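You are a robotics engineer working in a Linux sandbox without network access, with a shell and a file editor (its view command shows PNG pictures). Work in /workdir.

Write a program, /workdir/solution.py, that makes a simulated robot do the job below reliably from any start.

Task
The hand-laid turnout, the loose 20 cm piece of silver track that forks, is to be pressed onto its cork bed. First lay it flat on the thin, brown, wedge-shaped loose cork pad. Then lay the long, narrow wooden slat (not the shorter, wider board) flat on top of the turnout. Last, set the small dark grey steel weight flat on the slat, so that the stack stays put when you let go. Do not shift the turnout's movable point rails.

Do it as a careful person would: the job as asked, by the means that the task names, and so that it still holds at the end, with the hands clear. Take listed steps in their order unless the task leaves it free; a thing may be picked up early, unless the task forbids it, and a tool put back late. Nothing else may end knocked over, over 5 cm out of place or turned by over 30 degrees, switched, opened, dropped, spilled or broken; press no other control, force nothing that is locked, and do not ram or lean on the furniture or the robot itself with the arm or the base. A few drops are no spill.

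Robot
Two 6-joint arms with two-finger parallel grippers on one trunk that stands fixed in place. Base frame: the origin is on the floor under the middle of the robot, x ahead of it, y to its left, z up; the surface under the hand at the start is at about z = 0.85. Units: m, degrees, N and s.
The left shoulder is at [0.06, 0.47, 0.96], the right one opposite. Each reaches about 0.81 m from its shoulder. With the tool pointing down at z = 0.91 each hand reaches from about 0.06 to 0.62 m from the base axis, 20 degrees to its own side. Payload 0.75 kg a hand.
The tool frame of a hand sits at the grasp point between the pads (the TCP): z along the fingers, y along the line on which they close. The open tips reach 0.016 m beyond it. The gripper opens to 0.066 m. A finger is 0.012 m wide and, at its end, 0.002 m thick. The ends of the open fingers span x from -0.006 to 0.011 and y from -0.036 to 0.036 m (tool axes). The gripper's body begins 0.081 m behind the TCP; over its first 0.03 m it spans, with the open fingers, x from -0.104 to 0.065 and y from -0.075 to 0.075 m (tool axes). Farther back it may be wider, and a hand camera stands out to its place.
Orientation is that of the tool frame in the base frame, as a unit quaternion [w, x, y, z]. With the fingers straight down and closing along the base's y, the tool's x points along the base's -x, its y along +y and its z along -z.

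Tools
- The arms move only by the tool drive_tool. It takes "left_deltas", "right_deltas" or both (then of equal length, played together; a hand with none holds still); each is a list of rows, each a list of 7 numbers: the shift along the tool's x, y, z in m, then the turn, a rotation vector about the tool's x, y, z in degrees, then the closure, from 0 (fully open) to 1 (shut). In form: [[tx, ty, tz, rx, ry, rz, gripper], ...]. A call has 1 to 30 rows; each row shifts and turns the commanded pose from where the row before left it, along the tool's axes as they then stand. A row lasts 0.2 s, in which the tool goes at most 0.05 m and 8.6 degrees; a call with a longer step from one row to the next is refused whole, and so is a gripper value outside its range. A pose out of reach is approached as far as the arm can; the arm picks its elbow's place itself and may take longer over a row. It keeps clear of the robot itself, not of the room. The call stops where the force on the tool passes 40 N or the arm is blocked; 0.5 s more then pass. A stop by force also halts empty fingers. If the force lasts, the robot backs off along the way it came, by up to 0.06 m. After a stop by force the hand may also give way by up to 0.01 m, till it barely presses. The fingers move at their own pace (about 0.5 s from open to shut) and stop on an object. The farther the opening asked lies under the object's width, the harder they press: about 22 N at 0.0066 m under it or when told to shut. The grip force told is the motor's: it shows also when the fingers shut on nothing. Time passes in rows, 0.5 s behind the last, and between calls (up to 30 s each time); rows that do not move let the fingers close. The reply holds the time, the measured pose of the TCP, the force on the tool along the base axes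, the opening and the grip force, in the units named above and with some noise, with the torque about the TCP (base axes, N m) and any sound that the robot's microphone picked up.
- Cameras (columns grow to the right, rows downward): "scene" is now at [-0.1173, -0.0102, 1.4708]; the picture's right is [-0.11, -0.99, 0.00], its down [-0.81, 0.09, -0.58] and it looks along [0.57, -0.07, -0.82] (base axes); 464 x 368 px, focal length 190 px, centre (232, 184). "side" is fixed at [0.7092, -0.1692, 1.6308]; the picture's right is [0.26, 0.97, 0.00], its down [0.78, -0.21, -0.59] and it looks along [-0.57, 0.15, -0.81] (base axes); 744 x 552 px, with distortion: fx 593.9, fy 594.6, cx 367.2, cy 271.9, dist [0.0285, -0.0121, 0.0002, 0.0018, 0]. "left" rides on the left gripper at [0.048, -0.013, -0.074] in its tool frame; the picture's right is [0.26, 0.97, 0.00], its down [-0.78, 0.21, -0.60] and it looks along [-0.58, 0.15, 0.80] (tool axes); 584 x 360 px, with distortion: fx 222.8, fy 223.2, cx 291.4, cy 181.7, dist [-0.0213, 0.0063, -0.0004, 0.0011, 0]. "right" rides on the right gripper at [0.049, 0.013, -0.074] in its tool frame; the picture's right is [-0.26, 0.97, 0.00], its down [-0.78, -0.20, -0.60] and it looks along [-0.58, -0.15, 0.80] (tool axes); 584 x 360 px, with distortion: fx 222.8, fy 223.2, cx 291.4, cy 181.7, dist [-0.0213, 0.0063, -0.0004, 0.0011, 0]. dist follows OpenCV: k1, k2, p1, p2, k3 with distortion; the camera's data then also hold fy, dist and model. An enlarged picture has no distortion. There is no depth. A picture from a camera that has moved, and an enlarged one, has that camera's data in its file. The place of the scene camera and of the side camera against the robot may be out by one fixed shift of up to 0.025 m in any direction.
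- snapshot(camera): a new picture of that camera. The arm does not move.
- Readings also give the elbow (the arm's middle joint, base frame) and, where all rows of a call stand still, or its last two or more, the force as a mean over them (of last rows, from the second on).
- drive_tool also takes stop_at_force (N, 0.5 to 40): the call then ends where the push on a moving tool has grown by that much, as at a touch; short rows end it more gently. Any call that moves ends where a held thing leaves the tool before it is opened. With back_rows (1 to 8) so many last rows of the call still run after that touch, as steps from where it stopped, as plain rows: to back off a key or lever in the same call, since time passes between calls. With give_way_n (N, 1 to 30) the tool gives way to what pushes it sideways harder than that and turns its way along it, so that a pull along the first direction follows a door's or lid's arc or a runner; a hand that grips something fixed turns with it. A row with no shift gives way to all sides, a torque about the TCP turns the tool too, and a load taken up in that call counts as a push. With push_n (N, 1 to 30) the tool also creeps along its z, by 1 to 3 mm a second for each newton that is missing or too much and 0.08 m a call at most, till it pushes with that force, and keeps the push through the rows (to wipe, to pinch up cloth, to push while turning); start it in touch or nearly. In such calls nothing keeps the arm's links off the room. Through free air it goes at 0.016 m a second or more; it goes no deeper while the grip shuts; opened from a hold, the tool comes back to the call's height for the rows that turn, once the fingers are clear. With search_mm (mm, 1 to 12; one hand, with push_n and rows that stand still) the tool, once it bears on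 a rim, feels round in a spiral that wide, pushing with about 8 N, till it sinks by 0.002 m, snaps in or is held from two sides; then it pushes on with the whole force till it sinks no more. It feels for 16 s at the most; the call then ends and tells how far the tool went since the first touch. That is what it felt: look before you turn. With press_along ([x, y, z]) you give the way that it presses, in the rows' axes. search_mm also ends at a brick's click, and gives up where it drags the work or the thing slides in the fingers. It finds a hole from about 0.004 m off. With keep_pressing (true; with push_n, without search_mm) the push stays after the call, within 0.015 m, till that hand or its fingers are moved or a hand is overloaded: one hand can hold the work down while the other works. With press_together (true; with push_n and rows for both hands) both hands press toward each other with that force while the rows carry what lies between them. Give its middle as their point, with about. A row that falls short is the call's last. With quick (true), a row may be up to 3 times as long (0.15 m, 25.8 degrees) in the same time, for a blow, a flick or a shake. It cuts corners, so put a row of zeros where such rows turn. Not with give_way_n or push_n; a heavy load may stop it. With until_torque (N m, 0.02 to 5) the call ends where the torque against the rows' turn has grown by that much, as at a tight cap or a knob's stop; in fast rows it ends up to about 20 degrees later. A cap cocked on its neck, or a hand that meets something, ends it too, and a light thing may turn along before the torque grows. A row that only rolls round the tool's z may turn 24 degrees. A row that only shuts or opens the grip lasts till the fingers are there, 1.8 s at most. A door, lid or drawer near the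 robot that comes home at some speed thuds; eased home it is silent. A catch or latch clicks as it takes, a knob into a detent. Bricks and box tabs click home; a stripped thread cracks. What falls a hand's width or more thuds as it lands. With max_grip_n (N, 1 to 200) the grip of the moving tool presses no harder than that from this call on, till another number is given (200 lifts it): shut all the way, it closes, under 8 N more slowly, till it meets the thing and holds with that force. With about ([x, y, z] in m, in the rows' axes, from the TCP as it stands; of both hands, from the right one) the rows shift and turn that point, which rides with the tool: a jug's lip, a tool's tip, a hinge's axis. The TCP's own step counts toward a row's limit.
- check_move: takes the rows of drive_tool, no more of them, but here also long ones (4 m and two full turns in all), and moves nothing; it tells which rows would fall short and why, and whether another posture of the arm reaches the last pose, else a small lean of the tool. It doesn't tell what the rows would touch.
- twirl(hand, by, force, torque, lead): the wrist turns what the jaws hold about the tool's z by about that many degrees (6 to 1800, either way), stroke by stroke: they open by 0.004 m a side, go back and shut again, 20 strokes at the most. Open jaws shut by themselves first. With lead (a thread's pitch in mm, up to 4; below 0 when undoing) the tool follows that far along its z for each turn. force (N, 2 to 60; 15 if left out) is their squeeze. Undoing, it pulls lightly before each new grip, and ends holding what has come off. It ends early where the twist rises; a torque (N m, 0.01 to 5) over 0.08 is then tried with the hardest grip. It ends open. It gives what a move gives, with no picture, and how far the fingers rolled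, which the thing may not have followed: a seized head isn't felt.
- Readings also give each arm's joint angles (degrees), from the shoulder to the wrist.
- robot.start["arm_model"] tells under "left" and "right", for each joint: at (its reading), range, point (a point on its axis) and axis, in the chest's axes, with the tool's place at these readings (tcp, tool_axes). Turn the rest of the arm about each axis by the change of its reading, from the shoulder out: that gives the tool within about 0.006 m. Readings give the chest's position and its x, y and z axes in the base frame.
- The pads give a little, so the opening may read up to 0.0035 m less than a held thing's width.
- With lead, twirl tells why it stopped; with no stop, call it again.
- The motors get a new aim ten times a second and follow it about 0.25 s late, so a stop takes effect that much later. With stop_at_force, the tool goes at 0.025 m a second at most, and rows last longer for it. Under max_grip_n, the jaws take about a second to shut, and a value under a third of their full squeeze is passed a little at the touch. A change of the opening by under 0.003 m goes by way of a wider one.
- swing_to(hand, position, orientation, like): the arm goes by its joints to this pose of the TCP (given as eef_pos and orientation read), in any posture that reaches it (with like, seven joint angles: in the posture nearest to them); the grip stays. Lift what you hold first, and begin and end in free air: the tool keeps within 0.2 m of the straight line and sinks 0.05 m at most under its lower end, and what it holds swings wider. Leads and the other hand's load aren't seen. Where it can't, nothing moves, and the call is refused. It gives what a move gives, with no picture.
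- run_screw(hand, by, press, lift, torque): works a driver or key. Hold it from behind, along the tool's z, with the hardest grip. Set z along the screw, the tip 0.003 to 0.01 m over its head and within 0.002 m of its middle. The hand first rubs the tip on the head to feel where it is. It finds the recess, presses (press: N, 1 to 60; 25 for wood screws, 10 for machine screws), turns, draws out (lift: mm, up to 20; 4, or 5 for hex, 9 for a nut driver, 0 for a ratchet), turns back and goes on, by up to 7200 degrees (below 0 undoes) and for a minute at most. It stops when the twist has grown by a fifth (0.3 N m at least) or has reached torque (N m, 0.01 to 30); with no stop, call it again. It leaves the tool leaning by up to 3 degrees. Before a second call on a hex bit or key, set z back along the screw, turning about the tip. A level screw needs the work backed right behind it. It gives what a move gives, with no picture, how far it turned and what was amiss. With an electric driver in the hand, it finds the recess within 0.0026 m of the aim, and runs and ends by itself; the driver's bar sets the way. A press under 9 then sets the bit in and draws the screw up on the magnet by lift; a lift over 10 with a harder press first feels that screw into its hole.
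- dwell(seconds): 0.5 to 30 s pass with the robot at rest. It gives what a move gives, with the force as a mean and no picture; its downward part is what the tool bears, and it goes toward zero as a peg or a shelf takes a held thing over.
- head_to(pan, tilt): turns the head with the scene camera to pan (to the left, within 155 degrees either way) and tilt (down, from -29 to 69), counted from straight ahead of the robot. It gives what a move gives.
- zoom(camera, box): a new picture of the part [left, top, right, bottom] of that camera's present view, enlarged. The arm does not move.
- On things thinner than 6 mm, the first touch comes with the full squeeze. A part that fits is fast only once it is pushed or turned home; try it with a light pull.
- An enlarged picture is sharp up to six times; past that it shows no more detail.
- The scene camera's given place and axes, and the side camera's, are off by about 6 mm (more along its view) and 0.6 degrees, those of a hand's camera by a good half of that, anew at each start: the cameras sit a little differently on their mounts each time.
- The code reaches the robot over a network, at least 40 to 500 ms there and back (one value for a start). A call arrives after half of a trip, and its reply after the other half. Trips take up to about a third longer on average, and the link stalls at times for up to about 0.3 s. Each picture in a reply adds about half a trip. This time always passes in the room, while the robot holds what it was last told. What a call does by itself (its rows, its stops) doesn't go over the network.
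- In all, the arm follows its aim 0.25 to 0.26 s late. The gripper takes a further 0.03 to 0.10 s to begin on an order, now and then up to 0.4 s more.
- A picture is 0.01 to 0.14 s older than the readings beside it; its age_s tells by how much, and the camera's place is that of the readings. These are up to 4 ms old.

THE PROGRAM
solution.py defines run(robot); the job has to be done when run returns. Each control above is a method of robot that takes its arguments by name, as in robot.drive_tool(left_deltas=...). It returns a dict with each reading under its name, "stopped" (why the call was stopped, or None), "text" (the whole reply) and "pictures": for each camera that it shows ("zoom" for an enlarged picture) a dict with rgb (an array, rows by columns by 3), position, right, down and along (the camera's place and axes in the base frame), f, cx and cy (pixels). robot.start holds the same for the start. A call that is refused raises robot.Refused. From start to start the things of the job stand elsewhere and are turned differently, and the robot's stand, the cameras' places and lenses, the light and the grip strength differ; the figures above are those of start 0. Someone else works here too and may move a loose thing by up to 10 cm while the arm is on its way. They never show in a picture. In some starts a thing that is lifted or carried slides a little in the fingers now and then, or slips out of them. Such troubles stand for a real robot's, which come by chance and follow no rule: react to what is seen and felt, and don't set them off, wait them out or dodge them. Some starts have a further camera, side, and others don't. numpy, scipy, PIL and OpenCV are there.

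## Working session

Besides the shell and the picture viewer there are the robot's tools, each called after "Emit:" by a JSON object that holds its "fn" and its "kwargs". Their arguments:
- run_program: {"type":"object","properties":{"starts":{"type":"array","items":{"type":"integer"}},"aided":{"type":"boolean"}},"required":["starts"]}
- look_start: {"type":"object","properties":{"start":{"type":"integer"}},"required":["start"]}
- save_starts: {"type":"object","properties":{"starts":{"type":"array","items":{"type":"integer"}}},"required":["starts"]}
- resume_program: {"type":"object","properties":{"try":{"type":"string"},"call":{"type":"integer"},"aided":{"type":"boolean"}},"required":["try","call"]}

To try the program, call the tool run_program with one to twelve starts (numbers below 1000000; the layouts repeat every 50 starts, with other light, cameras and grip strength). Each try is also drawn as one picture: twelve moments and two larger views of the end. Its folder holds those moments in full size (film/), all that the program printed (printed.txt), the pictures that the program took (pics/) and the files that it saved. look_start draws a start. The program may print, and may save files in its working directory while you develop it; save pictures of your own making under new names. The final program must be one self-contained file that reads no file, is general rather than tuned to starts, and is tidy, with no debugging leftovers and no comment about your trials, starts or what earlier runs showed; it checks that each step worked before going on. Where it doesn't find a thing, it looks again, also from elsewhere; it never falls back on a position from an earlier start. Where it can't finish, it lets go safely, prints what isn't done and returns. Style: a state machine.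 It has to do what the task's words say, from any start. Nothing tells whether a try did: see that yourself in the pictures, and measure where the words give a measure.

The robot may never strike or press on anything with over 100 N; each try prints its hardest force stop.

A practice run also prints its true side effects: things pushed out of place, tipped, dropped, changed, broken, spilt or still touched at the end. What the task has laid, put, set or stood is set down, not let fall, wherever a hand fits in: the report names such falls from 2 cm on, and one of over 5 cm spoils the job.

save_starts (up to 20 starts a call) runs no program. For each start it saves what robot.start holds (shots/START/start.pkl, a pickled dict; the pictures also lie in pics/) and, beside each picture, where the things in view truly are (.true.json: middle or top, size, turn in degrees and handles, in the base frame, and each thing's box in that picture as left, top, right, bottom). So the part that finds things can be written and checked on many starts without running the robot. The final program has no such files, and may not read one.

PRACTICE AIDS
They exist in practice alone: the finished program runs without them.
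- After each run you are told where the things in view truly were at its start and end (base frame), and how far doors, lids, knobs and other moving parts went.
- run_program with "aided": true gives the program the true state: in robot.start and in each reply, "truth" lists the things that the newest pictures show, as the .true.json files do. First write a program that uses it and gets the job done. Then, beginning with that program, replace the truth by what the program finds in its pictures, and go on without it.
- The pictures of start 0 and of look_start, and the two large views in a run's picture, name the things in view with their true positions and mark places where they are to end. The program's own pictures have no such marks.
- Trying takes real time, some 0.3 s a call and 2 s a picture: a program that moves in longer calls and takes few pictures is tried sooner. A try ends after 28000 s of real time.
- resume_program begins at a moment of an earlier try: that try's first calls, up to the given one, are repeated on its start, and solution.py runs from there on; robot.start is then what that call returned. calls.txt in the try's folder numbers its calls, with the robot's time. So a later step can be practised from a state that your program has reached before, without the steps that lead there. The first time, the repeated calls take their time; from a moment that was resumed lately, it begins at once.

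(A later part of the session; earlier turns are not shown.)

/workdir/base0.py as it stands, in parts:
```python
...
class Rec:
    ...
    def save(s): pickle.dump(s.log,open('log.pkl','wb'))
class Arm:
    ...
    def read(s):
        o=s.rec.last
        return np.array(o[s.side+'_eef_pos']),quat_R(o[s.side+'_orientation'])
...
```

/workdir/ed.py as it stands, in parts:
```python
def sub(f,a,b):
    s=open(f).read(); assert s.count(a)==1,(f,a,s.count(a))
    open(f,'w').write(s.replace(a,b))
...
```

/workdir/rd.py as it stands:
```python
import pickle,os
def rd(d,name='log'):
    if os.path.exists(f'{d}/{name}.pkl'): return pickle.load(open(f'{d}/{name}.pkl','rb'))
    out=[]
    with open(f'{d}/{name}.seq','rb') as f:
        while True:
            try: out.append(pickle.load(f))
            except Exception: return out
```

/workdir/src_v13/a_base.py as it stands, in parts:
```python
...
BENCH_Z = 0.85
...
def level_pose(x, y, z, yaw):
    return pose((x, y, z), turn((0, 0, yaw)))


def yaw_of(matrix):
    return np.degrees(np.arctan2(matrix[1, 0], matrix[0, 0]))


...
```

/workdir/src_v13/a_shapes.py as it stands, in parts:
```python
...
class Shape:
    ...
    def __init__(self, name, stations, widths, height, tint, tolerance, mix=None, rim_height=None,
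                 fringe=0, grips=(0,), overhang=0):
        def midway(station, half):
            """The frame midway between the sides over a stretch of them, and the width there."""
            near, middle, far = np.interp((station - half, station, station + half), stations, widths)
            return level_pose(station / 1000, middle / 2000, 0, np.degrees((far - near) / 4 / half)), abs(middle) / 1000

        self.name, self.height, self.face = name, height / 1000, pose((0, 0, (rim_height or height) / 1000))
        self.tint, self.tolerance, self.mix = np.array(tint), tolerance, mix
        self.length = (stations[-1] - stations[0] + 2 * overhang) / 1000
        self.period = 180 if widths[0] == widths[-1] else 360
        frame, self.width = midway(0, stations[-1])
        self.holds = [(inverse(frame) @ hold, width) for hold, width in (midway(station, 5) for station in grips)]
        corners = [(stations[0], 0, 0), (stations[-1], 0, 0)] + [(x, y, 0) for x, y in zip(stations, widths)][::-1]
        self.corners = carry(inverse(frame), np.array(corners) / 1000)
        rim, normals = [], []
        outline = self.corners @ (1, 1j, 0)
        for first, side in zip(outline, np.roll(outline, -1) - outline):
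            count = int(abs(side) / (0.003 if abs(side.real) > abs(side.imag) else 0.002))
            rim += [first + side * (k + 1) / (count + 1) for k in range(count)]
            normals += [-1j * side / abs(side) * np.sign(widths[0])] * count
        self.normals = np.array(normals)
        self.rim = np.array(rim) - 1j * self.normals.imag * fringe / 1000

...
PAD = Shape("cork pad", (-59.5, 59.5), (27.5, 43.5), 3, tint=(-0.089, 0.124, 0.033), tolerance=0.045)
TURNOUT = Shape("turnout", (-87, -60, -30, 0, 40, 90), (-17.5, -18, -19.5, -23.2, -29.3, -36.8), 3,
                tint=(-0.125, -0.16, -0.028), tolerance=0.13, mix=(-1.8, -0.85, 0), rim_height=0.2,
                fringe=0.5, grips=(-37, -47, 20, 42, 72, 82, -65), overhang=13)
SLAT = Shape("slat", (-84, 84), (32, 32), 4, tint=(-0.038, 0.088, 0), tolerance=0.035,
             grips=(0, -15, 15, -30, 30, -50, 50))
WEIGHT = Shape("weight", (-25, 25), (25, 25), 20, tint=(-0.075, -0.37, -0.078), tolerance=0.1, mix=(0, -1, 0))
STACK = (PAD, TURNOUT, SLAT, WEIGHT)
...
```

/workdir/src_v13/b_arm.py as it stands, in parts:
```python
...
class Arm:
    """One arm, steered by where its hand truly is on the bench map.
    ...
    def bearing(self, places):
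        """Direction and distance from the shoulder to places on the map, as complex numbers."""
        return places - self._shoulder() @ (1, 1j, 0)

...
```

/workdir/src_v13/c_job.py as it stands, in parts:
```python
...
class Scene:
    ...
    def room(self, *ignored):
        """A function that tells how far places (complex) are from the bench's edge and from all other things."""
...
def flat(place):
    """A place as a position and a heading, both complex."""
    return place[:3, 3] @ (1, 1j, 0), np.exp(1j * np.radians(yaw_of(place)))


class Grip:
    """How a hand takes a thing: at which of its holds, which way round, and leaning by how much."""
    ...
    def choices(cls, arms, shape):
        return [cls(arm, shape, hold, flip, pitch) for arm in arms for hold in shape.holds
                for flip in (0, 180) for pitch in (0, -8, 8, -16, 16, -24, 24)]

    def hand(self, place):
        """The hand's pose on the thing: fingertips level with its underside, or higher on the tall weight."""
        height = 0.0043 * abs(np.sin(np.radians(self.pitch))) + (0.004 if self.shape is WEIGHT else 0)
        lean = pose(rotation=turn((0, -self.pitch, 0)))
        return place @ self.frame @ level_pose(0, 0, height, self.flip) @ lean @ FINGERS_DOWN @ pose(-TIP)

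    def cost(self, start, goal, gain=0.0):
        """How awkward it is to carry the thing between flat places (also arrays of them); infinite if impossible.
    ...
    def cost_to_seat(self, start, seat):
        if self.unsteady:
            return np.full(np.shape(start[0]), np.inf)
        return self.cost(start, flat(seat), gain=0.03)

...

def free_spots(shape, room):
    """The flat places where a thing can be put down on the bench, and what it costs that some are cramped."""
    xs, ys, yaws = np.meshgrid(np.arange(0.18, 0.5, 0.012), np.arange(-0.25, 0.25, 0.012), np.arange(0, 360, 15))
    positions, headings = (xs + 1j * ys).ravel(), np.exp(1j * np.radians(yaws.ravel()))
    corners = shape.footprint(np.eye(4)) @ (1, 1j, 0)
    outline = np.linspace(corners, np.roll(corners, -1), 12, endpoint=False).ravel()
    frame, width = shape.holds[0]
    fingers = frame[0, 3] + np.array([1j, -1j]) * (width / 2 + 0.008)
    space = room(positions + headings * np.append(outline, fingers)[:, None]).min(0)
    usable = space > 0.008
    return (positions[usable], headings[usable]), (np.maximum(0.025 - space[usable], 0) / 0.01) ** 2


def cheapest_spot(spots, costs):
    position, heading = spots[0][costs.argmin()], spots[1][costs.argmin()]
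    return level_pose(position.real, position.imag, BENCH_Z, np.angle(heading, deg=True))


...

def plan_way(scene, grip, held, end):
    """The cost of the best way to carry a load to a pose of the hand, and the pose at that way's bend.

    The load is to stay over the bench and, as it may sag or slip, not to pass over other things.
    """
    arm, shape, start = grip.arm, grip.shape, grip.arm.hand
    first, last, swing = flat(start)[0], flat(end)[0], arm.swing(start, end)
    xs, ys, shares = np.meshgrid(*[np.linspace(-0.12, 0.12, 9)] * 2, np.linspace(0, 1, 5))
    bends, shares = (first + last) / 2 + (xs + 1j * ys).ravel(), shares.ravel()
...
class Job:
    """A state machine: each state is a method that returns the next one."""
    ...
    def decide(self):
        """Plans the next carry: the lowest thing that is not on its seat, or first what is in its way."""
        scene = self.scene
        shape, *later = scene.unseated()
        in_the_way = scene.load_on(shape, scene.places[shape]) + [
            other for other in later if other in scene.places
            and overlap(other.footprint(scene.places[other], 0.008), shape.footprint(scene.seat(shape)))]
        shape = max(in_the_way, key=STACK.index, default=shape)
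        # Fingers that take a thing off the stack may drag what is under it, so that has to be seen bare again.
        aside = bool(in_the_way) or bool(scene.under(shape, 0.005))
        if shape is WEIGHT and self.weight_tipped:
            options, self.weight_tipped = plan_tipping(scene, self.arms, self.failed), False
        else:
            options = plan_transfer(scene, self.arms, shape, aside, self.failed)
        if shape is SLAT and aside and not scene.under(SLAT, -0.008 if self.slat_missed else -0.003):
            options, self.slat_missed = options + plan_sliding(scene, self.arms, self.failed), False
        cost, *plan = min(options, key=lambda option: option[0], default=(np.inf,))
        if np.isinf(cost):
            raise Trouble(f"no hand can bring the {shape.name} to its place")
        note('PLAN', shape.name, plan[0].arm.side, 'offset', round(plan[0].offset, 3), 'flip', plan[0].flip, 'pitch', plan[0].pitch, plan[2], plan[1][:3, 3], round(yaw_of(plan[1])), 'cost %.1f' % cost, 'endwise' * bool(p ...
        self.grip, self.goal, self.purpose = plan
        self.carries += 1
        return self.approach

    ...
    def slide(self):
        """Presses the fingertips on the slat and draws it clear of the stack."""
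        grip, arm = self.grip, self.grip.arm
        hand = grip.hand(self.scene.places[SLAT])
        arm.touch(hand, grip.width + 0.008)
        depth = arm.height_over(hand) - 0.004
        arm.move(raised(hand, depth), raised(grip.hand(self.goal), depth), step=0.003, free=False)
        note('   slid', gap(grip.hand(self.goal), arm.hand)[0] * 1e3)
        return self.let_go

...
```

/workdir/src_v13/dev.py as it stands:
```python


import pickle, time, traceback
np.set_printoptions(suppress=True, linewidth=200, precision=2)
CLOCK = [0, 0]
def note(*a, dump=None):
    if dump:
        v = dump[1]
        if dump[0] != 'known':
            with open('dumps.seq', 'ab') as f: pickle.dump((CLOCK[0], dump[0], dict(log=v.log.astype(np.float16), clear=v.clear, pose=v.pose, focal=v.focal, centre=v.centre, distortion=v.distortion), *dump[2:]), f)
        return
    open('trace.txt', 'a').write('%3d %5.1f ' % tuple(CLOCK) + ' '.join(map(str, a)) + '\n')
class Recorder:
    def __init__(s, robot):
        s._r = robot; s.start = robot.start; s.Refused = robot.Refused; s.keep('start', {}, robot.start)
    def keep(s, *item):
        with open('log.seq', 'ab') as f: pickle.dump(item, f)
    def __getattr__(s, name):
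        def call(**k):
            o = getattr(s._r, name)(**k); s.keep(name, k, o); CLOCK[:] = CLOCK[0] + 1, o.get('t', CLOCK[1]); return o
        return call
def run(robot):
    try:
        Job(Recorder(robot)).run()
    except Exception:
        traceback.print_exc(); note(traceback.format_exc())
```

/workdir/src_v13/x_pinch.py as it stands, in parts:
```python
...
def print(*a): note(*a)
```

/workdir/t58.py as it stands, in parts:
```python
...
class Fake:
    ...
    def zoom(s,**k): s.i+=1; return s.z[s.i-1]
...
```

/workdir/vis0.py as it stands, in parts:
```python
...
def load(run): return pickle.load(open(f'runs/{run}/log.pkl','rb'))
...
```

```bash
cd /workdir; sed -n 172,319p src/a_base.py; cat ed.py; cat src/x_collect.py | head -50; ls cov odd | head
```

```text
        return values, cv2.remap(mask.astype(np.float32), pixels, None, cv2.INTER_LINEAR) > 0.99


def bare_wood(log, valid):
    """Pixels that have the colour of the bench top and lie on no sharp edge."""
    log = blur(log, 0.8)
    light, warmth = log.mean(2), log[..., 0] - log[..., 2]
    top = np.percentile(light[valid], 85)
    usual = np.median(warmth[valid & (light > top - 0.3)])
    slope = np.hypot(cv2.Sobel(light, -1, 1, 0), cv2.Sobel(light, -1, 0, 1)) / 8
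    wood = valid & (light > top - 0.7) & (warmth > usual - 0.22) & (warmth < usual + 0.3)
    return shrink(wood & (slope < 0.05), 2)


def grain(grey, mask, sigma):
    """The wood's fine pattern, freed from lighting and contrast."""
    detail = (masked_blur(grey, mask, sigma) - masked_blur(grey, mask, 3 * sigma)) * mask
    return detail / (np.sqrt(masked_blur(detail * detail, mask, 6 * sigma)) + 0.003)


def pose_jacobian(rays, slope_x, slope_y):
    """How a picture laid onto the bench changes as its camera shifts and turns."""
    shift = np.stack([slope_x, slope_y, -(slope_x * rays[:, 0] + slope_y * rays[:, 1]) / rays[:, 2]], 1)
    return np.hstack([shift, np.cross(rays, shift)])


class BenchMap(View):
    """The scene camera's views joined into one that looks straight down, a pixel to a millimetre.

    The grain of the bench top in it tells where a hand's camera truly is.
    """

    XS = np.arange(0.12, 0.70, 0.001)
    YS = np.arange(-0.50, 0.52, 0.001)

    def __init__(self, views):
        eye = views[0].eye
        self.points = plane_points(pose((0, 0, BENCH_Z)), self.XS, self.YS)
        total, weights = 0, 0
        for view in views:
            colours, seen = view.sample(self.points, view.log, view.clear)
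            weight = cv2.distanceTransform(seen.astype(np.uint8), cv2.DIST_L2, 3) ** 2
            total, weights = total + colours * weight[..., None], weights + weight
        super().__init__({"rgb": np.exp(total / (weights[..., None] + 1e-6)) - 4, "position": eye,
                          "right": (0, 1, 0), "down": (1, 0, 0), "along": (0, 0, -1),
                          "f": 1000 * (eye[2] - BENCH_Z), "cx": 1000 * (eye[1] - self.YS[0]) + 0.5,
                          "cy": 1000 * (eye[0] - self.XS[0]) + 0.5})
        self.clear = weights > 0
        self.wood = bare_wood(self.log, self.clear)
        self.grey = self.log.mean(2)
        self.colour = np.median(self.log[self.wood], 0)
        bright = shrink(blur(self.grey, 1.5) > self.colour.mean() - 0.3, 5)
        _, labels, stats, _ = cv2.connectedComponentsWithStats(bright.astype(np.uint8))
        largest = cv2.findNonZero((labels == 1 + stats[1:, cv2.CC_STAT_AREA].argmax()).astype(np.uint8))
        self.clear &= grow(cv2.fillConvexPoly(np.zeros(labels.shape, np.uint8), cv2.convexHull(largest), 1), 5)
        self.wood &= self.clear
        self.log = np.log(blur(np.exp(self.log), 0.9))      # evens out the black speckles that sharpening leaves

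    def distance_to(self, mask):
        """A function that tells how far places (complex) are from the marked part of the map."""
        distance = cv2.distanceTransform((~mask).astype(np.uint8), cv2.DIST_L2, 3) / 1000

        def look_up(places):
            rows = np.clip((1000 * (places.real - self.XS[0])).astype(int), 0, len(self.XS) - 1)
            columns = np.clip((1000 * (places.imag - self.YS[0])).astype(int), 0, len(self.YS) - 1)
            return distance[rows, columns]
        return look_up

    def _window(self, view, cell):
        """Points, grey values and wood mask of the map under a camera, in cells of `cell` mm."""
        height = view.eye[2] - BENCH_Z
        middle = view.eye - 0.6 * height * view.pose[:3, 2] / view.pose[2, 2]
        reach = min(0.3, 1.7 * height)
        spans = []
        for axis, centre in zip((self.XS, self.YS), middle):
            first, last = np.searchsorted(axis, (centre - reach, centre + reach))
            spans.append(slice(first, last - (last - first) % cell))
        parts = [layer[tuple(spans)].astype(np.float32) for layer in (self.points, self.grey, self.wood)]
        points, grey, wood = [cv2.resize(part, None, fx=1 / cell, fy=1 / cell, interpolation=cv2.INTER_AREA)
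                              for part in parts]
        return points, grey, wood > 0.99

    @staticmethod
    def _lay(view, grey, wood, points):
        """A hand's picture laid onto the bench, without the parts that are too far off to be sharp."""
        values, valid = view.sample(points, grey, wood)
        rays = points - view.eye
        footprint = np.linalg.norm(rays, axis=2) * (rays @ view.pose[:3, 2]) / -rays[..., 2] / view.focal[0]
        return values, valid & (footprint < 0.004)

    def _search(self, view, grey, wood):
        """Moves the view to where its grain fits best, within 6 cm and 6 degrees."""
        cell, margin = 3, 20
        points, map_grey, map_wood = self._window(view, cell)
        pattern = np.pad(grain(map_grey, map_wood, 1.5), margin)
        start, best = view.pose, (-1, view.pose)
        for yaw in (-6, -3, 0, 3, 6):
            view.pose = pose(start[:3, 3], turn((0, 0, yaw)) @ start[:3, :3])
            values, valid = self._lay(view, blur(grey, 1), wood, points)
            patch = grain(values, valid, 1.5)
            energy = cv2.matchTemplate(pattern ** 2, valid.astype(np.float32), cv2.TM_CCORR)
            score = cv2.matchTemplate(pattern, patch, cv2.TM_CCORR) / np.sqrt((energy + 10) * ((patch ** 2).sum() + 10))
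            row, column = np.unravel_index(score.argmax(), score.shape)
            if score.max() > best[0]:
                best = score.max(), pose(np.array([row - margin, column - margin, 0]) * cell / 1000) @ view.pose
        view.pose = best[1]

    def register(self, view, search=False):
        """Corrects the view's pose by the grain.

        Returns the normal equations of the last step, or None if the grain does not match. Their
        unknowns are the camera's shift and turn and the tilt of the camera that made the map.
        """
        grey, wood = view.log.mean(2), bare_wood(view.log, view.clear)
        if search:
            self._search(view, grey, wood)
        for cell, sigma in ((3, 1.3), (2, 1.0), (1, 1.1)):
            points, map_grey, map_wood = self._window(view, cell)
            smooth = blur(grey, max(0.3, 0.27e-3 * cell * view.focal[0] / (view.eye[2] - BENCH_Z)))
            for _ in range(8):
                values, valid = self._lay(view, smooth, wood, points)
                valid &= map_wood
                used = shrink(valid, 1)
                if used.sum() * cell ** 2 < 2000:
                    return None
                seen, known = grain(values, valid, sigma), grain(map_grey, valid, sigma)
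                slopes = [cv2.Sobel(seen + known, -1, dx, 1 - dx)[used] / (0.016 * cell) for dx in (0, 1)]
                jacobian = np.hstack([pose_jacobian(points[used] - view.eye, *slopes),
                                      -pose_jacobian(points[used] - self.eye, *slopes)[:, 3:5]])
                weighted = jacobian / (0.1 + masked_blur((seen - known) ** 2, valid, 4)[used, None])
                matrix, vector = weighted.T @ jacobian, weighted.T @ (seen - known)[used]
                step = 1.5 * np.linalg.solve(matrix[:6, :6], vector[:6])
                if np.abs(step[:3]).max() > 0.25 * (view.eye[2] - BENCH_Z):
                    return None
                view.pose = pose(view.eye + step[:3], turn(np.degrees(step[3:])) @ view.pose[:3, :3])
                if np.abs(step[:3]).max() < 5e-5 * cell and np.abs(step[3:]).max() < 3e-4 * cell:
                    break
        return (matrix, vector) if np.corrcoef(seen[used], known[used])[0, 1] > 0.45 else None


def camera_tilt(equations):
    """The turn of the map's camera that makes the map agree best with several registered views."""
    matrix, vector = np.eye(2) / np.radians(0.2) ** 2, np.zeros(2)
    for full, right in equations:
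        coupling = full[6:, :6] @ np.linalg.inv(full[:6, :6])
        matrix += full[6:, 6:] - coupling @ full[:6, 6:]
        vector += right[6:] - coupling @ right[:6]
    return np.append(np.degrees(np.linalg.solve(matrix, vector)), 0)
def sub(f,a,b):
    s=open(f).read(); assert s.count(a)==1,(f,a,s.count(a))
    open(f,'w').write(s.replace(a,b))
A,C,B,Z='src/a_shapes.py','src/c_job.py','src/b_arm.py','src/a_base.py'

def survey(robot):
    whole = View(robot.snapshot(camera='scene')['pictures']['scene'])
    size = np.array(whole.log.shape[1::-1]) * whole.focal[0] / 740
    views=[]
    for y in (0.215, -0.205):
        c = whole.project([0.37, y, BENCH_Z])
        views.append(View(robot.zoom(camera='scene', box=[int(v) for v in (*(c - size / 2), *(c + size / 2))])['pictures']['zoom']))
    return views
def run(robot):
    robot = Recorder(robot)
    try:
        arms = {s: Arm(robot, s) for s in ('left', 'right')}
        first = {s: (View(robot.start['pictures'][s]), arms[s].joints) for s in arms}
        park = {s: level_pose(0.26, y, 1.12, 0) @ FINGERS_DOWN for s, y in (('left', .37), ('right', -.37))}
        for s in arms: arms[s].swing(park[s])
        robot.head_to(pan=0, tilt=52)
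        views = survey(robot)
        T = {t['name']: t for t in robot.log[-3][2]['truth']}
        bench = BenchMap(views)
        for s, (v, q) in first.items():
            ok = bench.register(v, True)
            if ok:
                now, arms[s].joints = arms[s].joints, q; arms[s].learn(v); arms[s].joints = now
        for s, names in (('right', ['hand-laid turnout', 'cork turnout pad']), ('left', ['wooden slat', 'steel gluing weight'])):
            a = arms[s]
            for n in names:
                c = np.array(T[n]['centre']); yaw = 0 if n[0] == 'h' else wrap(T[n]['yaw'], 180)
                d = c[:2] - a.shoulder[:2]; r = np.linalg.norm(d)
                if r > 0.565: c[:2] -= d / r * (r - 0.565)
                c += a.model[12:15]
                for z in (0.10, 0.045, 0.026 if n[0] == 's' else 0.012):
                    goal = level_pose(c[0], c[1], BENCH_Z + TIP + z, yaw) @ FINGERS_DOWN
                    a.closure = 0.25
                    a.move(goal); e0 = gap(goal, a.hand)
                    v = a.look(bench); e1 = gap(goal, a.hand)
                    open('trace.txt','a').write(' '.join(map(str,(s[0], n[:4], z, 'pred', e0[0] * 1e3, e0[1], 'seen', e1[0] * 1e3, e1[1], v is not None, '%.2f %d' % bench.quality, 'lag', a.lag[0], a.lag[1])))+'\n')
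                a.move(raised(goal, 0.08))
            a.swing(park[s])
    finally:
        robot.save()
cov:
015_start10_169.pkl
015_start10_207.pkl
015_start10_243.pkl
015_start16_145.pkl
015_start16_179.pkl
015_start16_219.pkl
015_start1_110.pkl
015_start1_137.pkl
015_start1_159.pkl
```

```bash
cd /workdir; ls runs/039_start46/pics | head -20; python3 - <<'E'
import json,glob
T={}
for f in glob.glob('/workdir/shots/46/pics/*.true.json'):
    for t in json.load(open(f))['things']: T[t['name']+str(t['centre'])]=t
for t in T.values(): print(t['name'],t['centre'],t.get('size'),t.get('yaw'))
E
```

```text
000_left.json
000_left.png
000_right.json
000_right.png
000_scene.json
000_scene.png
000_side.json
000_side.png
004_scene.json
004_scene.png
005_zoom.json
005_zoom.png
006_zoom.json
006_zoom.png
007_zoom.json
007_zoom.png
009_zoom.json
009_zoom.png
012_right.json
012_right.png
hand-laid turnout [0.409, -0.01, 0.851] [0.037, 0.003, 0.202] -90.0
cork turnout pad [0.488, -0.095, 0.851] [0.12, 0.044, 0.003] 151.0
wooden slat [0.589, 0.053, 0.852] [0.168, 0.032, 0.004] 86.0
steel gluing weight [0.447, 0.111, 0.86] [0.05, 0.025, 0.02] 25.0
throw bar [0.323, 0.002, 0.851] None None
point blades [0.376, -0.002, 0.852] None None
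sanding block [0.585, 0.325, 0.865] [0.11, 0.062, 0.03] -86.0
tie stub [0.635, 0.124, 0.851] [0.005, 0.007, 0.001] -40.0
basswood tie board [0.572, -0.33, 0.851] [0.1, 0.04, 0.003] -90.0
glue spreader [0.66, 0.13, 0.852] [0.136, 0.077, 0.004] -90.0
scrap of sandpaper [0.67, 0.076, 0.852] None None
needle file [0.679, -0.038, 0.851] [0.125, 0.006, 0.003] -55.0
track cleaning block [0.665, 0.33, 0.859] [0.05, 0.028, 0.018] -82.0
art brush [0.44, -0.485, 0.855] [0.225, 0.009, 0.01] -2.0
```

```bash
cd /workdir; python3 - <<'E'
from PIL import Image
import glob
fs=sorted(glob.glob('runs/039_start46/pics/*zoom.png'))[-2:]
ims=[Image.open(f) for f in fs]; print([i.size for i in ims])
W=sum(i.size[0] for i in ims); o=Image.new('RGB',(W,ims[0].size[1])); x=0
for i in ims: o.paste(i,(x,0)); x+=i.size[0]
o.save('v/far46.png')
E
```

```text
[(464, 368), (464, 368)]
```

View /workdir/v/far46.png

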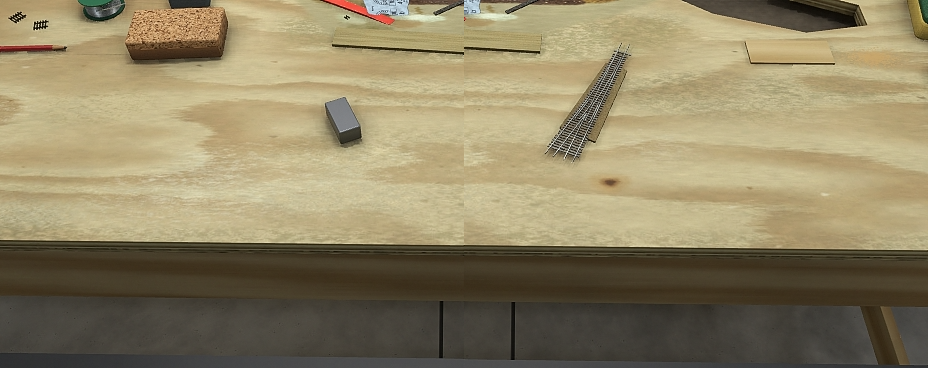

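```bash
cd /workdir; cat > t79.py <<'E'
import json,glob,pickle,sys
src='src'
exec(''.join(open(f'/workdir/{src}/'+f).read() for f in ('a_base.py','a_shapes.py','b_arm.py','c_job.py')))
def note(*a,dump=None): pass
class R: pass
r=R(); r.start=pickle.load(open('shots/0/start.pkl','rb'))
arms=[Arm(r,s) for s in ('left','right')]
if __name__=='__main__':
  for k in range(50):
    T={}
    for f in glob.glob(f'shots/{k}/pics/*.true.json'):
        for t in json.load(open(f))['things']: T[t['name']]=t
    row='%2d '%k; show=False
    for n,s in (('wooden slat',SLAT),('steel gluing weight',WEIGHT)):
        p=flat(level_pose(*T[n]['centre'][:2],BENCH_Z,T[n]['yaw']))
        c,g=min(((float(g.cost(p,p)),g) for g in Grip.choices(arms,s)),key=lambda o:o[0])
        row+=' | %s %.1f %s off %d pitch %d'%(s.name,c,g.arm.side,g.offset*1e3,g.pitch); show|=c>8
    t=T['cork turnout pad']; p=level_pose(*t['centre'][:2],BENCH_Z,t['yaw']+3.8)
    c=min(float(g.cost_to_seat((np.array(0.35-0.1j),np.exp(1j*np.radians(a))),p)) for g in Grip.choices(arms,TURNOUT) if not g.unsteady for a in range(0,360,60)); show|=c>8
    if show: print(row,'| seat %.1f'%c)
E
python3 t79.py
```

```text
10  | slat 0.1 left off 0 pitch 0 | weight 0.4 left off 0 pitch 0 | seat 12.3
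20  | slat 9.0 left off 15 pitch 16 | weight 0.2 left off 0 pitch 0 | seat 0.6
24  | slat 8.4 left off 15 pitch 16 | weight 0.4 left off 0 pitch 0 | seat 0.1
46  | slat inf left off 0 pitch 0 | weight 0.3 left off 0 pitch 0 | seat 40.1
47  | slat 48.1 left off 50 pitch 24 | weight 2.0 left off 0 pitch 8 | seat 0.4
```

```bash
cd /workdir; cat > e1.py <<'E'
from ed import *
sub(C,'''def free_spots(shape, room):
    """The flat places where a thing can be put down on the bench, and what it costs that some are cramped."""
    xs, ys, yaws = np.meshgrid(np.arange(0.18, 0.5, 0.012), np.arange(-0.25, 0.25, 0.012), np.arange(0, 360, 15))
''','''def free_spots(shape, room, xs=np.arange(0.18, 0.5, 0.012), ys=np.arange(-0.25, 0.25, 0.012), yaws=range(0, 360, 15)):
    """The flat places where a thing can be put down on the bench, and what it costs that some are cramped."""
    xs, ys, yaws = np.meshgrid(xs, ys, yaws)
''')
sub(C,'''def plan_way(scene''','''def plan_drawing(scene, arms, shape, failed):
    """Options for a thing that lies too far out: a hand that leans straight toward it draws it in by its top."""
    place = scene.places[shape]
    position, heading = flat(place)
    spots, cramped = free_spots(shape, scene.room(shape, *[TURNOUT] * (shape is PAD)), position.real - np.linspace(0.012, 0.036, 4),
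                                position.imag + np.linspace(-0.024, 0.024, 7), yaw_of(place))
    if not len(cramped) or any(abs(arm.bearing(position)) < Arm.SAFE_STRETCH for arm in arms):
        return []
    options = []
    for arm, (hold, _), pitch in product(arms, shape.holds, (8, 16, 24, 32)):
        top = hold @ level_pose(0, 0, shape.height - shape.grip_height, np.angle(arm.bearing(position) / heading, deg=True))
        grip = Grip(arm, shape, (top, 0.004), 0, pitch)
        costs = grip.cost(flat(place), spots) + cramped + np.abs(arm.bearing(spots[0])) / 0.01
        options.append((costs.min() + 1.5 * sum(map(failed.count, grip.keys)), grip, cheapest_spot(spots, costs), "slide"))
    return options


def plan_way(scene''')
sub(C,'''+ (0.004 if self.shape is WEIGHT else 0)''','''+ self.shape.grip_height''')
sub(A,'''                 fringe=0, grips=(0,), overhang=0):''','''                 fringe=0, grips=(0,), grip_height=0, overhang=0):''')
sub(A,'''        self.length = (stations[-1] - stations[0] + 2 * overhang) / 1000
''','''        self.length, self.grip_height = (stations[-1] - stations[0] + 2 * overhang) / 1000, grip_height / 1000
''')
sub(A,'''tolerance=0.1, mix=(0, -1, 0))''','''tolerance=0.1, mix=(0, -1, 0),
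               grip_height=4)''')
sub(C,'''        """Presses the fingertips on the slat and draws it clear of the stack."""
        grip, arm = self.grip, self.grip.arm
        hand = grip.hand(self.scene.places[SLAT])''','''        """Presses the fingertips on the thing and draws it over the bench."""
        grip, arm = self.grip, self.grip.arm
        hand = grip.hand(self.scene.places[grip.shape])''')
sub(C,'''        cost, *plan = min(options''','''        if not aside and all(cost > (1e3 if shape is TURNOUT else 45) for cost, *_ in options):
            options = plan_drawing(scene, self.arms, PAD if shape is TURNOUT else shape, self.failed) or options
        cost, *plan = min(options''')
E
python3 e1.py; cat > src/x_draw.py <<'E'

# experiment (development only): draw each of pad, slat and weight nearer, at a given lean
TODO = [(SLAT, 32), (WEIGHT, 32), (PAD, 24), (WEIGHT, 24), (SLAT, 24)]
def decide(self):
    if not TODO: return None
    shape, pitch = TODO.pop(0)
    keep, Arm.SAFE_STRETCH = Arm.SAFE_STRETCH, 0
    options = [o for o in plan_drawing(self.scene, self.arms, shape, self.failed) if o[1].pitch == pitch]
    Arm.SAFE_STRETCH = keep
    if not options: note('no options', shape.name); return self.decide
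    cost, *plan = min(options, key=lambda o: o[0])
    if np.isinf(cost): note('inf', shape.name); return self.decide
    note('PLAN', shape.name.replace('cork ', ''), plan[0].arm.side, 'offset', round(plan[0].offset, 3), 'flip', plan[0].flip, 'pitch', plan[0].pitch, plan[2], plan[1][:3, 3] - self.scene.places[shape][:3, 3], round(yaw_of(plan[1])), 'cost %.1f' % cost)
    self.grip, self.goal, self.purpose = plan
    return self.approach
Job.decide = decide
E
cd src; cat a_base.py a_shapes.py b_arm.py c_job.py dev.py x_draw.py > ../solution.py; cd ..; python3 -m py_compile solution.py
```

```text
(no output)
```

Emit:
{"fn": "run_program", "kwargs": {"starts": [46,47,7], "aided": true}}

```text
start 46: the program ran to its end; ended at 206 s after 124 calls; force stops 0; side effects: none; picture: runs/041_start46/film.png
truly, at the start (base frame, m): hand-laid turnout middle [0.409, -0.01, 0.851], turned -90.0 degrees; cork turnout pad middle [0.488, -0.095, 0.851], turned 151.0 degrees; wooden slat middle [0.589, 0.053, 0.852], turned 86.0 degrees; steel gluing weight middle [0.447, 0.111, 0.86], turned 25.0 degrees; throw bar middle [0.323, 0.002, 0.851], slid to 0.0 (shut 0.0, open 0.002); point blades middle [0.376, -0.002, 0.852], turned to 0.0 degrees (shut 0.0, open 1.0); sanding block middle [0.585, 0.325, 0.865], turned -86.0 degrees; tie stub middle [0.635, 0.124, 0.851], turned -40.0 degrees; basswood tie board middle [0.572, -0.33, 0.851], turned -90.0 degrees; glue spreader middle [0.66, 0.13, 0.852], turned -90.0 degrees; scrap of sandpaper middle [0.67, 0.076, 0.852]; needle file middle [0.679, -0.038, 0.851], turned -55.0 degrees; track cleaning block middle [0.665, 0.33, 0.859], turned -82.0 degrees; art brush middle [0.44, -0.485, 0.855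], turned -2.0 degrees
truly, at the end (base frame, m): hand-laid turnout middle [0.409, -0.01, 0.851], turned -90.0 degrees; cork turnout pad middle [0.462, -0.112, 0.851], turned 153.0 degrees; wooden slat middle [0.565, 0.072, 0.852], turned 86.0 degrees; steel gluing weight middle [0.439, 0.117, 0.86], turned 23.0 degrees; tie stain jar lid middle [0.44, -0.56, 0.895], turned -90.0 degrees; art brush middle [0.44, -0.485, 0.855], turned -2.0 degrees; tie stain jar middle [0.44, -0.56, 0.874], turned -90.0 degrees; teaspoon middle [0.34, -0.6, 0.857], turned -85.0 degrees; sanding block middle [0.585, 0.325, 0.865], turned -86.0 degrees; basswood tie board middle [0.572, -0.33, 0.851], turned -90.0 degrees; paper cup middle [0.44, -0.69, 0.906], turned -90.0 degrees; tumbler middle [0.54, -0.6, 0.896], turned -90.0 degrees; pencil middle [0.565, 0.55, 0.854], turned -87.0 degrees
truly, parts that move: throw bar slides from 0 (shut) to 2 (open) mm: 0 at the start, 0 to 0 on the way, 0 at the end; point blades turns from 0 (shut) to 1 (open) degrees: 0 at the start, 0 to 0 on the way, 0 at the end; nippers handle turns from 0 (shut) to 56 (open) degrees: -0 at the start, -0 to -0 on the way, -0 at the end

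start 47: the program ran to its end; ended at 148 s after 108 calls; force stops 0; side effects: none; picture: runs/041_start47/film.png
truly, at the start (base frame, m): hand-laid turnout middle [0.409, -0.06, 0.851], turned -90.0 degrees; cork turnout pad middle [0.326, -0.173, 0.851], turned 105.0 degrees; wooden slat middle [0.583, 0.044, 0.852], turned 101.0 degrees; steel gluing weight middle [0.449, 0.047, 0.86], turned 175.0 degrees; throw bar middle [0.323, -0.049, 0.851], slid to 0.0 (shut 0.0, open 0.002); point blades middle [0.376, -0.052, 0.852], turned to 0.0 degrees (shut 0.0, open 1.0); basswood tie board middle [0.572, -0.38, 0.851], turned -90.0 degrees; tie stub middle [0.635, 0.074, 0.851], turned -40.0 degrees; sanding block middle [0.585, 0.275, 0.865], turned -86.0 degrees; dried glue flake middle [0.676, -0.116, 0.85], turned -90.0 degrees; needle file middle [0.679, -0.089, 0.851], turned -55.0 degrees; glue spreader middle [0.66, 0.08, 0.852], turned -90.0 degrees; art brush middle [0.44, -0.535, 0.855], turned -2.0 degrees; scrap of sandpaper middle [0.67, 0.026, 0.852]; track cleaning block middle [0.665, 0.28, 0.859], turned -82.0 degrees; tie stain jar lid middle [0.44, -0.61, 0.895], turned -90.0 degrees
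truly, at the end (base frame, m): hand-laid turnout middle [0.409, -0.06, 0.851], turned -90.0 degrees; cork turnout pad middle [0.326, -0.173, 0.851], turned 105.0 degrees; wooden slat middle [0.56, 0.06, 0.852], turned 100.0 degrees; steel gluing weight middle [0.439, 0.055, 0.86], turned 173.0 degrees; art brush middle [0.44, -0.535, 0.855], turned -2.0 degrees; tie stain jar lid middle [0.44, -0.61, 0.895], turned -90.0 degrees; tie stain jar middle [0.44, -0.61, 0.874], turned -90.0 degrees; basswood tie board middle [0.572, -0.38, 0.851], turned -90.0 degrees; teaspoon middle [0.34, -0.65, 0.857], turned -85.0 degrees; sanding block middle [0.585, 0.275, 0.865], turned -86.0 degrees; throw bar middle [0.323, -0.049, 0.851], slid to 0.0 (shut 0.0, open 0.002); pencil middle [0.565, 0.5, 0.854], turned -87.0 degrees; point blades middle [0.376, -0.052, 0.852], turned to 0.0 degrees (shut 0.0, open 1.0)
truly, parts that move: throw bar slides from 0 (shut) to 2 (open) mm: 0 at the start, 0 to 0 on the way, 0 at the end; point blades turns from 0 (shut) to 1 (open) degrees: 0 at the start, 0 to 0 on the way, 0 at the end; nippers handle turns from 0 (shut) to 56 (open) degrees: -0 at the start, -0 to -0 on the way, -0 at the end

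start 7: the program ran to its end; ended at 172 s after 111 calls; force stops 0; side effects: none; picture: runs/041_start7/film.png
truly, at the start (base frame, m): hand-laid turnout middle [0.359, -0.01, 0.851], turned -90.0 degrees; cork turnout pad middle [0.315, -0.157, 0.851], turned -140.0 degrees; wooden slat middle [0.398, 0.222, 0.852], turned 5.0 degrees; steel gluing weight middle [0.493, 0.05, 0.86], turned -14.0 degrees; throw bar middle [0.273, 0.002, 0.851], slid to 0.0 (shut 0.0, open 0.002); point blades middle [0.326, -0.002, 0.852], turned to 0.0 degrees (shut 0.0, open 1.0); sanding block middle [0.535, 0.325, 0.865], turned -86.0 degrees; glue spreader middle [0.61, 0.13, 0.852], turned -90.0 degrees; scrap of sandpaper middle [0.62, 0.076, 0.852]; basswood tie board middle [0.522, -0.33, 0.851], turned -90.0 degrees; needle file middle [0.629, -0.038, 0.851], turned -55.0 degrees; dried glue flake middle [0.626, -0.066, 0.85], turned -90.0 degrees
truly, at the end (base frame, m): hand-laid turnout middle [0.359, -0.01, 0.851], turned -90.0 degrees; cork turnout pad middle [0.315, -0.157, 0.851], turned -140.0 degrees; wooden slat middle [0.351, 0.259, 0.852], turned 5.0 degrees; steel gluing weight middle [0.482, 0.057, 0.86], turned -15.0 degrees; tie stain jar lid middle [0.39, -0.56, 0.895], turned -90.0 degrees; art brush middle [0.39, -0.485, 0.855], turned -2.0 degrees; tie stain jar middle [0.39, -0.56, 0.874], turned -90.0 degrees; teaspoon middle [0.29, -0.6, 0.857], turned -85.0 degrees; sanding block middle [0.535, 0.325, 0.865], turned -86.0 degrees; basswood tie board middle [0.522, -0.33, 0.851], turned -90.0 degrees; tumbler middle [0.49, -0.6, 0.896], turned -90.0 degrees; pencil middle [0.515, 0.55, 0.854], turned -87.0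 degrees; paper cup middle [0.39, -0.69, 0.906], turned -90.0 degrees; offcut of ties middle [0.565, 0.51, 0.851], turned -75.0 degrees; spool of solder middle [0.598, 0.43, 0.866], turned -90.0 degrees; track cleaning block middle [0.615, 0.33, 0.859], turned -82.0 degrees
truly, parts that move: throw bar slides from 0 (shut) to 2 (open) mm: 0 at the start, 0 to 0 on the way, 0 at the end; point blades turns from 0 (shut) to 1 (open) degrees: 0 at the start, 0 to 0 on the way, 0 at the end; nippers handle turns from 0 (shut) to 56 (open) degrees: -0 at the start, -0 to -0 on the way, -0 at the end
```

```bash
cd /workdir; cp final_v13.py solution.py; python3 t73.py 041 all; grep -v "find\|survey\|decide" runs/041_start46/trace.txt | cut -c1-150 | head -120
```

```text
== 041_start46
   8 S l 0.0 p32 slide c79.3 slid [ 0.1 0.5 -0.27] S moved 13/0
   31 W l 0.0 p32 slide c63.9 slid [ 0.18 0.82 -2.25] W moved 5/-1
   56 P r 0.0 p24 slide c62.7 slid [1.21 0.32 0.85] P moved 31/2
   81 W l 0.0 p24 slide c56.6 slid [ 0.59 -1.1 -3.9 ] W moved 5/-1
   106 S l 0.015 p24 slide c75.8 slid [ 0.63 -1.89 1.27] S moved 18/0
== 041_start47
   8 S l 0.0 p32 slide c80.5 slid [ 0.53 -0.92 0.65] S moved 13/-1
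   34 W l 0.0 p32 slide c69.5 slid [ 1.09 -0.28 -2.51] W moved 6/-1
   62 W l 0.0 p24 slide c62.0 slid [ 1.36 -0.34 -3.39] W moved 7/-1
   86 S l 0.015 p24 slide c78.8 slid [ 1.88 -1.14 1.03] S moved 15/0
== 041_start7
   8 S l 0.0 p32 slide c53.1 slid [ 2.33 -1.56 1.3 ] S moved 31/0
   31 W l 0.0 p32 slide c71.9 slid [-0.03 -1.54 -2.83] W moved 7/-1
   60 W l 0.0 p24 slide c64.2 slid [ 0.76 -1.68 -4.46] W moved 6/0
   85 S l 0.0 p24 slide c44.2 slid [ 1.27 -2.19 1.33] S moved 29/0
  0   0.0 prepare
  6   4.8 calibrated [True, True] [ 0.04 -0.14  0.  ] 1.0325
  6   4.8 calibrated [True, True] [ 0.04 -0.14  0.  ] 1.0
  8   4.8 PLAN slat left offset 0.0 flip 0 pitch 32 slide [-0.04  0.02  0.  ] 85 cost 79.3
  8   4.8 approach
 10  18.8    look [-1.42 -1.46  1.21] [ 0.17  0.27 -0.2 ] False
 10  18.8    confirm slat [0.45 0.52 0.15] score 0.89 share 0.65
 12  21.9    look [-0.44 -0.44 -0.04] [-0.   -0.05 -0.02] False
 12  21.9    confirm slat [ 0. -0.  0.] score 0.80 share 0.82
 12  21.9    settle [  0.2    0.38 -13.65] [0.09 0.01 0.39]
 13  23.9    settle [-0.01 -0.04 -9.56] [ 0.08 -0.02 -0.1 ]
 13  23.9 slide
 14  25.3    down 6.4 [-0.01  0.04  6.37] [-0.06  0.02 -0.  ]
 15  26.8    down 4.2 [-0.22  0.45  4.27] [-0.06  0.02 -0.  ]
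 16  28.0    down 2.8 [0.37 0.53 1.29] [ 0.11  0.07 -0.09]
 17  29.6    rub 0.0 0.1
 18  31.3    down 0.3 [2.01 1.11 1.17] [ 0.06 -0.14  0.28]
 19  32.4    rub 0.4 -0.6
 20  34.6    down -0.7 [2.07 0.67 1.16] [-0.25 -0.18 -0.05]
 21  36.1    rub 0.1 -0.3
 22  37.6    down -1.7 [2.28 0.58 1.05] [-0.31 -0.28  0.07]
 23  39.1    rub 0.6 -0.4
 24  40.7    down -2.7 [1.79 0.21 1.06] [-0.07 -0.25  0.12]
 25  42.2    rub 0.6 0.0
 26  46.7    slid [ 0.1   0.5  -0.27]
 26  46.7 let_go
 31  52.4 PLAN weight left offset 0.0 flip 0 pitch 32 slide [-0.04  0.02  0.  ] 25 cost 63.9
 31  52.4 approach
 33  57.4    look [ 1.01 -1.11  0.09] [-0.13 -0.02  0.08] False
 33  57.4    confirm weight [ 0.38  0.15 -1.2 ] score 0.92 share 0.61
 35  60.3    look [-0.26  0.07  0.44] [ 0.18 -0.03  0.01] False
 35  60.3    confirm weight [ 0.9   0.23 -0.69] score 0.86 share 1.00
 35  60.3    settle [  0.13   0.23 -29.99] [-0.29  0.17  0.39]
 36  62.6    settle [  0.85   0.43 -24.31] [-0.24 -0.16  0.16]
 36  62.6 slide
 37  64.2    down 20.3 [-0.4  -0.51 19.89] [ 0.09 -0.18 -0.05]
 38  65.8    down 15.9 [ 0.36 -0.37 16.39] [-0.16  0.08  0.22]
 39  67.5    down 11.9 [-0.02  0.64 12.1 ] [-0.17  0.12  0.37]
 40  69.2    down 7.9 [-0.62  1.35  7.02] [0.01 0.28 0.38]
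 41  70.6    down 4.4 [-0.12  1.15  3.53] [ 0.06  0.36 -0.24]
 42  71.8    down 2.1 [ 0.86 -0.31  3.48] [-0.22 -0.32 -0.13]
 43  73.3    down 1.1 [ 1.06 -0.31  2.48] [-0.22 -0.32 -0.13]
 44  74.8    rub 0.1 0.0
 45  76.0    down -0.0 [ 1.1  -0.08  0.87] [-0.16 -0.47 -0.08]
 46  77.6    rub 0.1 -0.6
 47  79.4    down -1.0 [ 0.53 -0.42  1.08] [-0.02 -0.37  0.09]
 48  80.9    rub 0.5 -0.3
 49  82.4    down -2.0 [ 1.62 -1.17  0.95] [-0.39 -0.61  0.13]
 50  83.9    rub 1.0 0.4
 51  88.3    slid [ 0.18  0.82 -2.25]
 51  88.3 let_go
 56  94.1 PLAN pad right offset 0.0 flip 0 pitch 24 slide [-0.04 -0.02  0.  ] 155 cost 62.7
 56  94.1 approach
 58  99.2    look [-0.34 -4.88 -0.45] [-0.56 -0.25 -0.04] False
 58  99.2    confirm cork pad [ 0.3  -0.53  0.29] score 0.91 share 0.74
 60 102.3    look [-0.07 -0.09  0.48] [-0.02  0.03  0.02] False
 60 102.3    confirm cork pad [ 0.53 -0.68  0.07] score 0.89 share 0.80
 60 102.3    settle [  0.21   0.09 -15.11] [ 0.37 -0.14 -0.34]
 61 104.5    settle [ 1.   -0.93 -8.37] [-0.14 -0.08 -0.28]
 62 105.8    settle [ 1.82 -0.02 -6.67] [-0.1  -0.18 -0.28]
 63 107.0    settle [ 0.04  0.55 -8.35] [ 0.14 -0.01  0.03]
 63 107.0 slide
 64 108.4    down 5.6 [ 0.05 -0.37  4.55] [-0.23 -0.01 -0.16]
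 65 109.7    down 2.7 [-0.36  0.42  3.36] [-0.19 -0.12 -0.17]
 66 110.9    down 1.7 [-0.65  0.11  2.67] [-0.11 -0.09 -0.05]
 67 112.5    rub 0.2 0.4
 68 113.8    down 0.7 [-0.06 -0.6   1.47] [-0.21 -0.13 -0.07]
 69 114.8    rub 0.1 0.5
 70 116.0    down -0.3 [-0.26 -0.5   0.77] [-0.25 -0.02 -0.06]
 71 117.6    rub 0.5 0.4
 72 119.0    down -1.3 [ 0.44 -0.81  0.67] [-0.09 -0.09 -0.16]
 73 120.5    rub 0.0 -0.1
 74 121.9    down -2.3 [ 1.76 -0.55  0.69] [ 0.26 -0.35 -0.21]
 75 123.7    rub 1.3 0.2
 76 128.1    slid [1.21 0.32 0.85]
 76 128.1 let_go
 81 133.9 PLAN weight left offset 0.0 flip 0 pitch 24 slide [-0.04  0.02  0.  ] 22 cost 56.6
 81 133.9 approach
 83 138.9    look [ 0.46  0.11 -0.34] [-0.09 -0.08 -0.15] False
 83 138.9    confirm weight [1.05 0.07 0.52] score 0.88 share 0.87
 85 141.7    look [-0.33  0.14  0.14] [0.05 0.16 0.07] False
 85 141.7    confirm weight [0.98 0.22 0.69] score 0.87 share 1.00
 85 141.7    settle [  0.68   0.4  -28.68] [ 0.41 -0.24 -0.27]
 86 143.9    settle [  0.18   0.39 -23.7 ] [-0.13 -0.12  0.1 ]
 86 143.9 slide
 87 145.5    down 19.7 [-0.09 -0.7  20.09] [-0.04  0.06 -0.01]
 88 147.2    down 15.7 [-0.1  -0.71 15.19] [-0.04  0.06 -0.01]
 89 148.8    down 11.2 [-0.7  -0.6  11.09] [-0.04  0.06 -0.01]
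 90 150.3    down 7.4 [0.51 1.05 6.88] [-0.11 -0.03  0.1 ]
 91 151.7    down 4.4 [0.54 0.89 4.48] [ 0.07 -0.23  0.17]
 92 153.0    down 2.9 [-0.94 -0.04  2.11] [ 0.07  0.23 -0.28]
 93 154.2    down 1.1 [-0.75 -0.45  0.3 ] [-0.07  0.17 -0.3 ]
 94 155.8    rub 0.1 -0.5
 95 157.0    down -0.7 [-0.32 -1.53  0.28] [-0.23 -0.13 -0.05]
 96 158.6    rub 0.3 -0.4
 97 160.9    down -1.7 [-0.1  -1.41  0.37] [-0.17 -0.28 -0.01]
 98 162.4    rub 0.5 0.2
 99 163.8    down -2.7 [ 0.49 -0.94  0.28] [-0.13 -0.17 -0.03]
100 165.4    rub 1.3 0.7
101 169.8    slid [ 0.59 -1.1  -3.9 ]
101 169.8 let_go
106 175.5 PLAN slat left offset 0.015 flip 0 pitch 24 slide [-0.02  0.02  0.  ] 85 cost 75.8
106 175.5 approach
108 181.1    look [-0.09  0.22  0.32] [-0.04 -0.11 -0.01] False
108 181.1    confirm slat [0.   0.45 0.  ] score 0.88 share 0.95
110 184.3    look [-0.56  0.31  0.09] [-0.02  0.04 -0.03] False
110 184.3    confirm slat [0.53 0.45 0.05] score 0.83 share 0.76
110 184.3    settle [  0.38  -0.14 -13.36] [-0.01 -0.02 -0.03]
111 186.3    settle [-0.41  0.29 -8.65] [ 0.03  0.11 -0.  ]
111 186.3 slide
112 187.8    down 5.8 [-0.29  0.31  3.86] [ 0.   -0.   -0.01]
113 189.1    down 1.9 [-0.5   0.89  0.99] [ 0.14  0.33 -0.11]
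114 190.1    rub 0.3 0.2
115 191.3    down -0.1 [ 1.09 -0.25  0.45] [-0.23 -0.04 -0.16]
116 192.8    rub 0.9 0.3
117 194.2    down -1.1 [ 1.1  -0.14  0.75] [-0.12 -0.07 -0.13]
118 195.8    rub 1.5 1.1
119 199.5    slid [ 0.63 -1.89  1.27]
119 199.5 let_go
```

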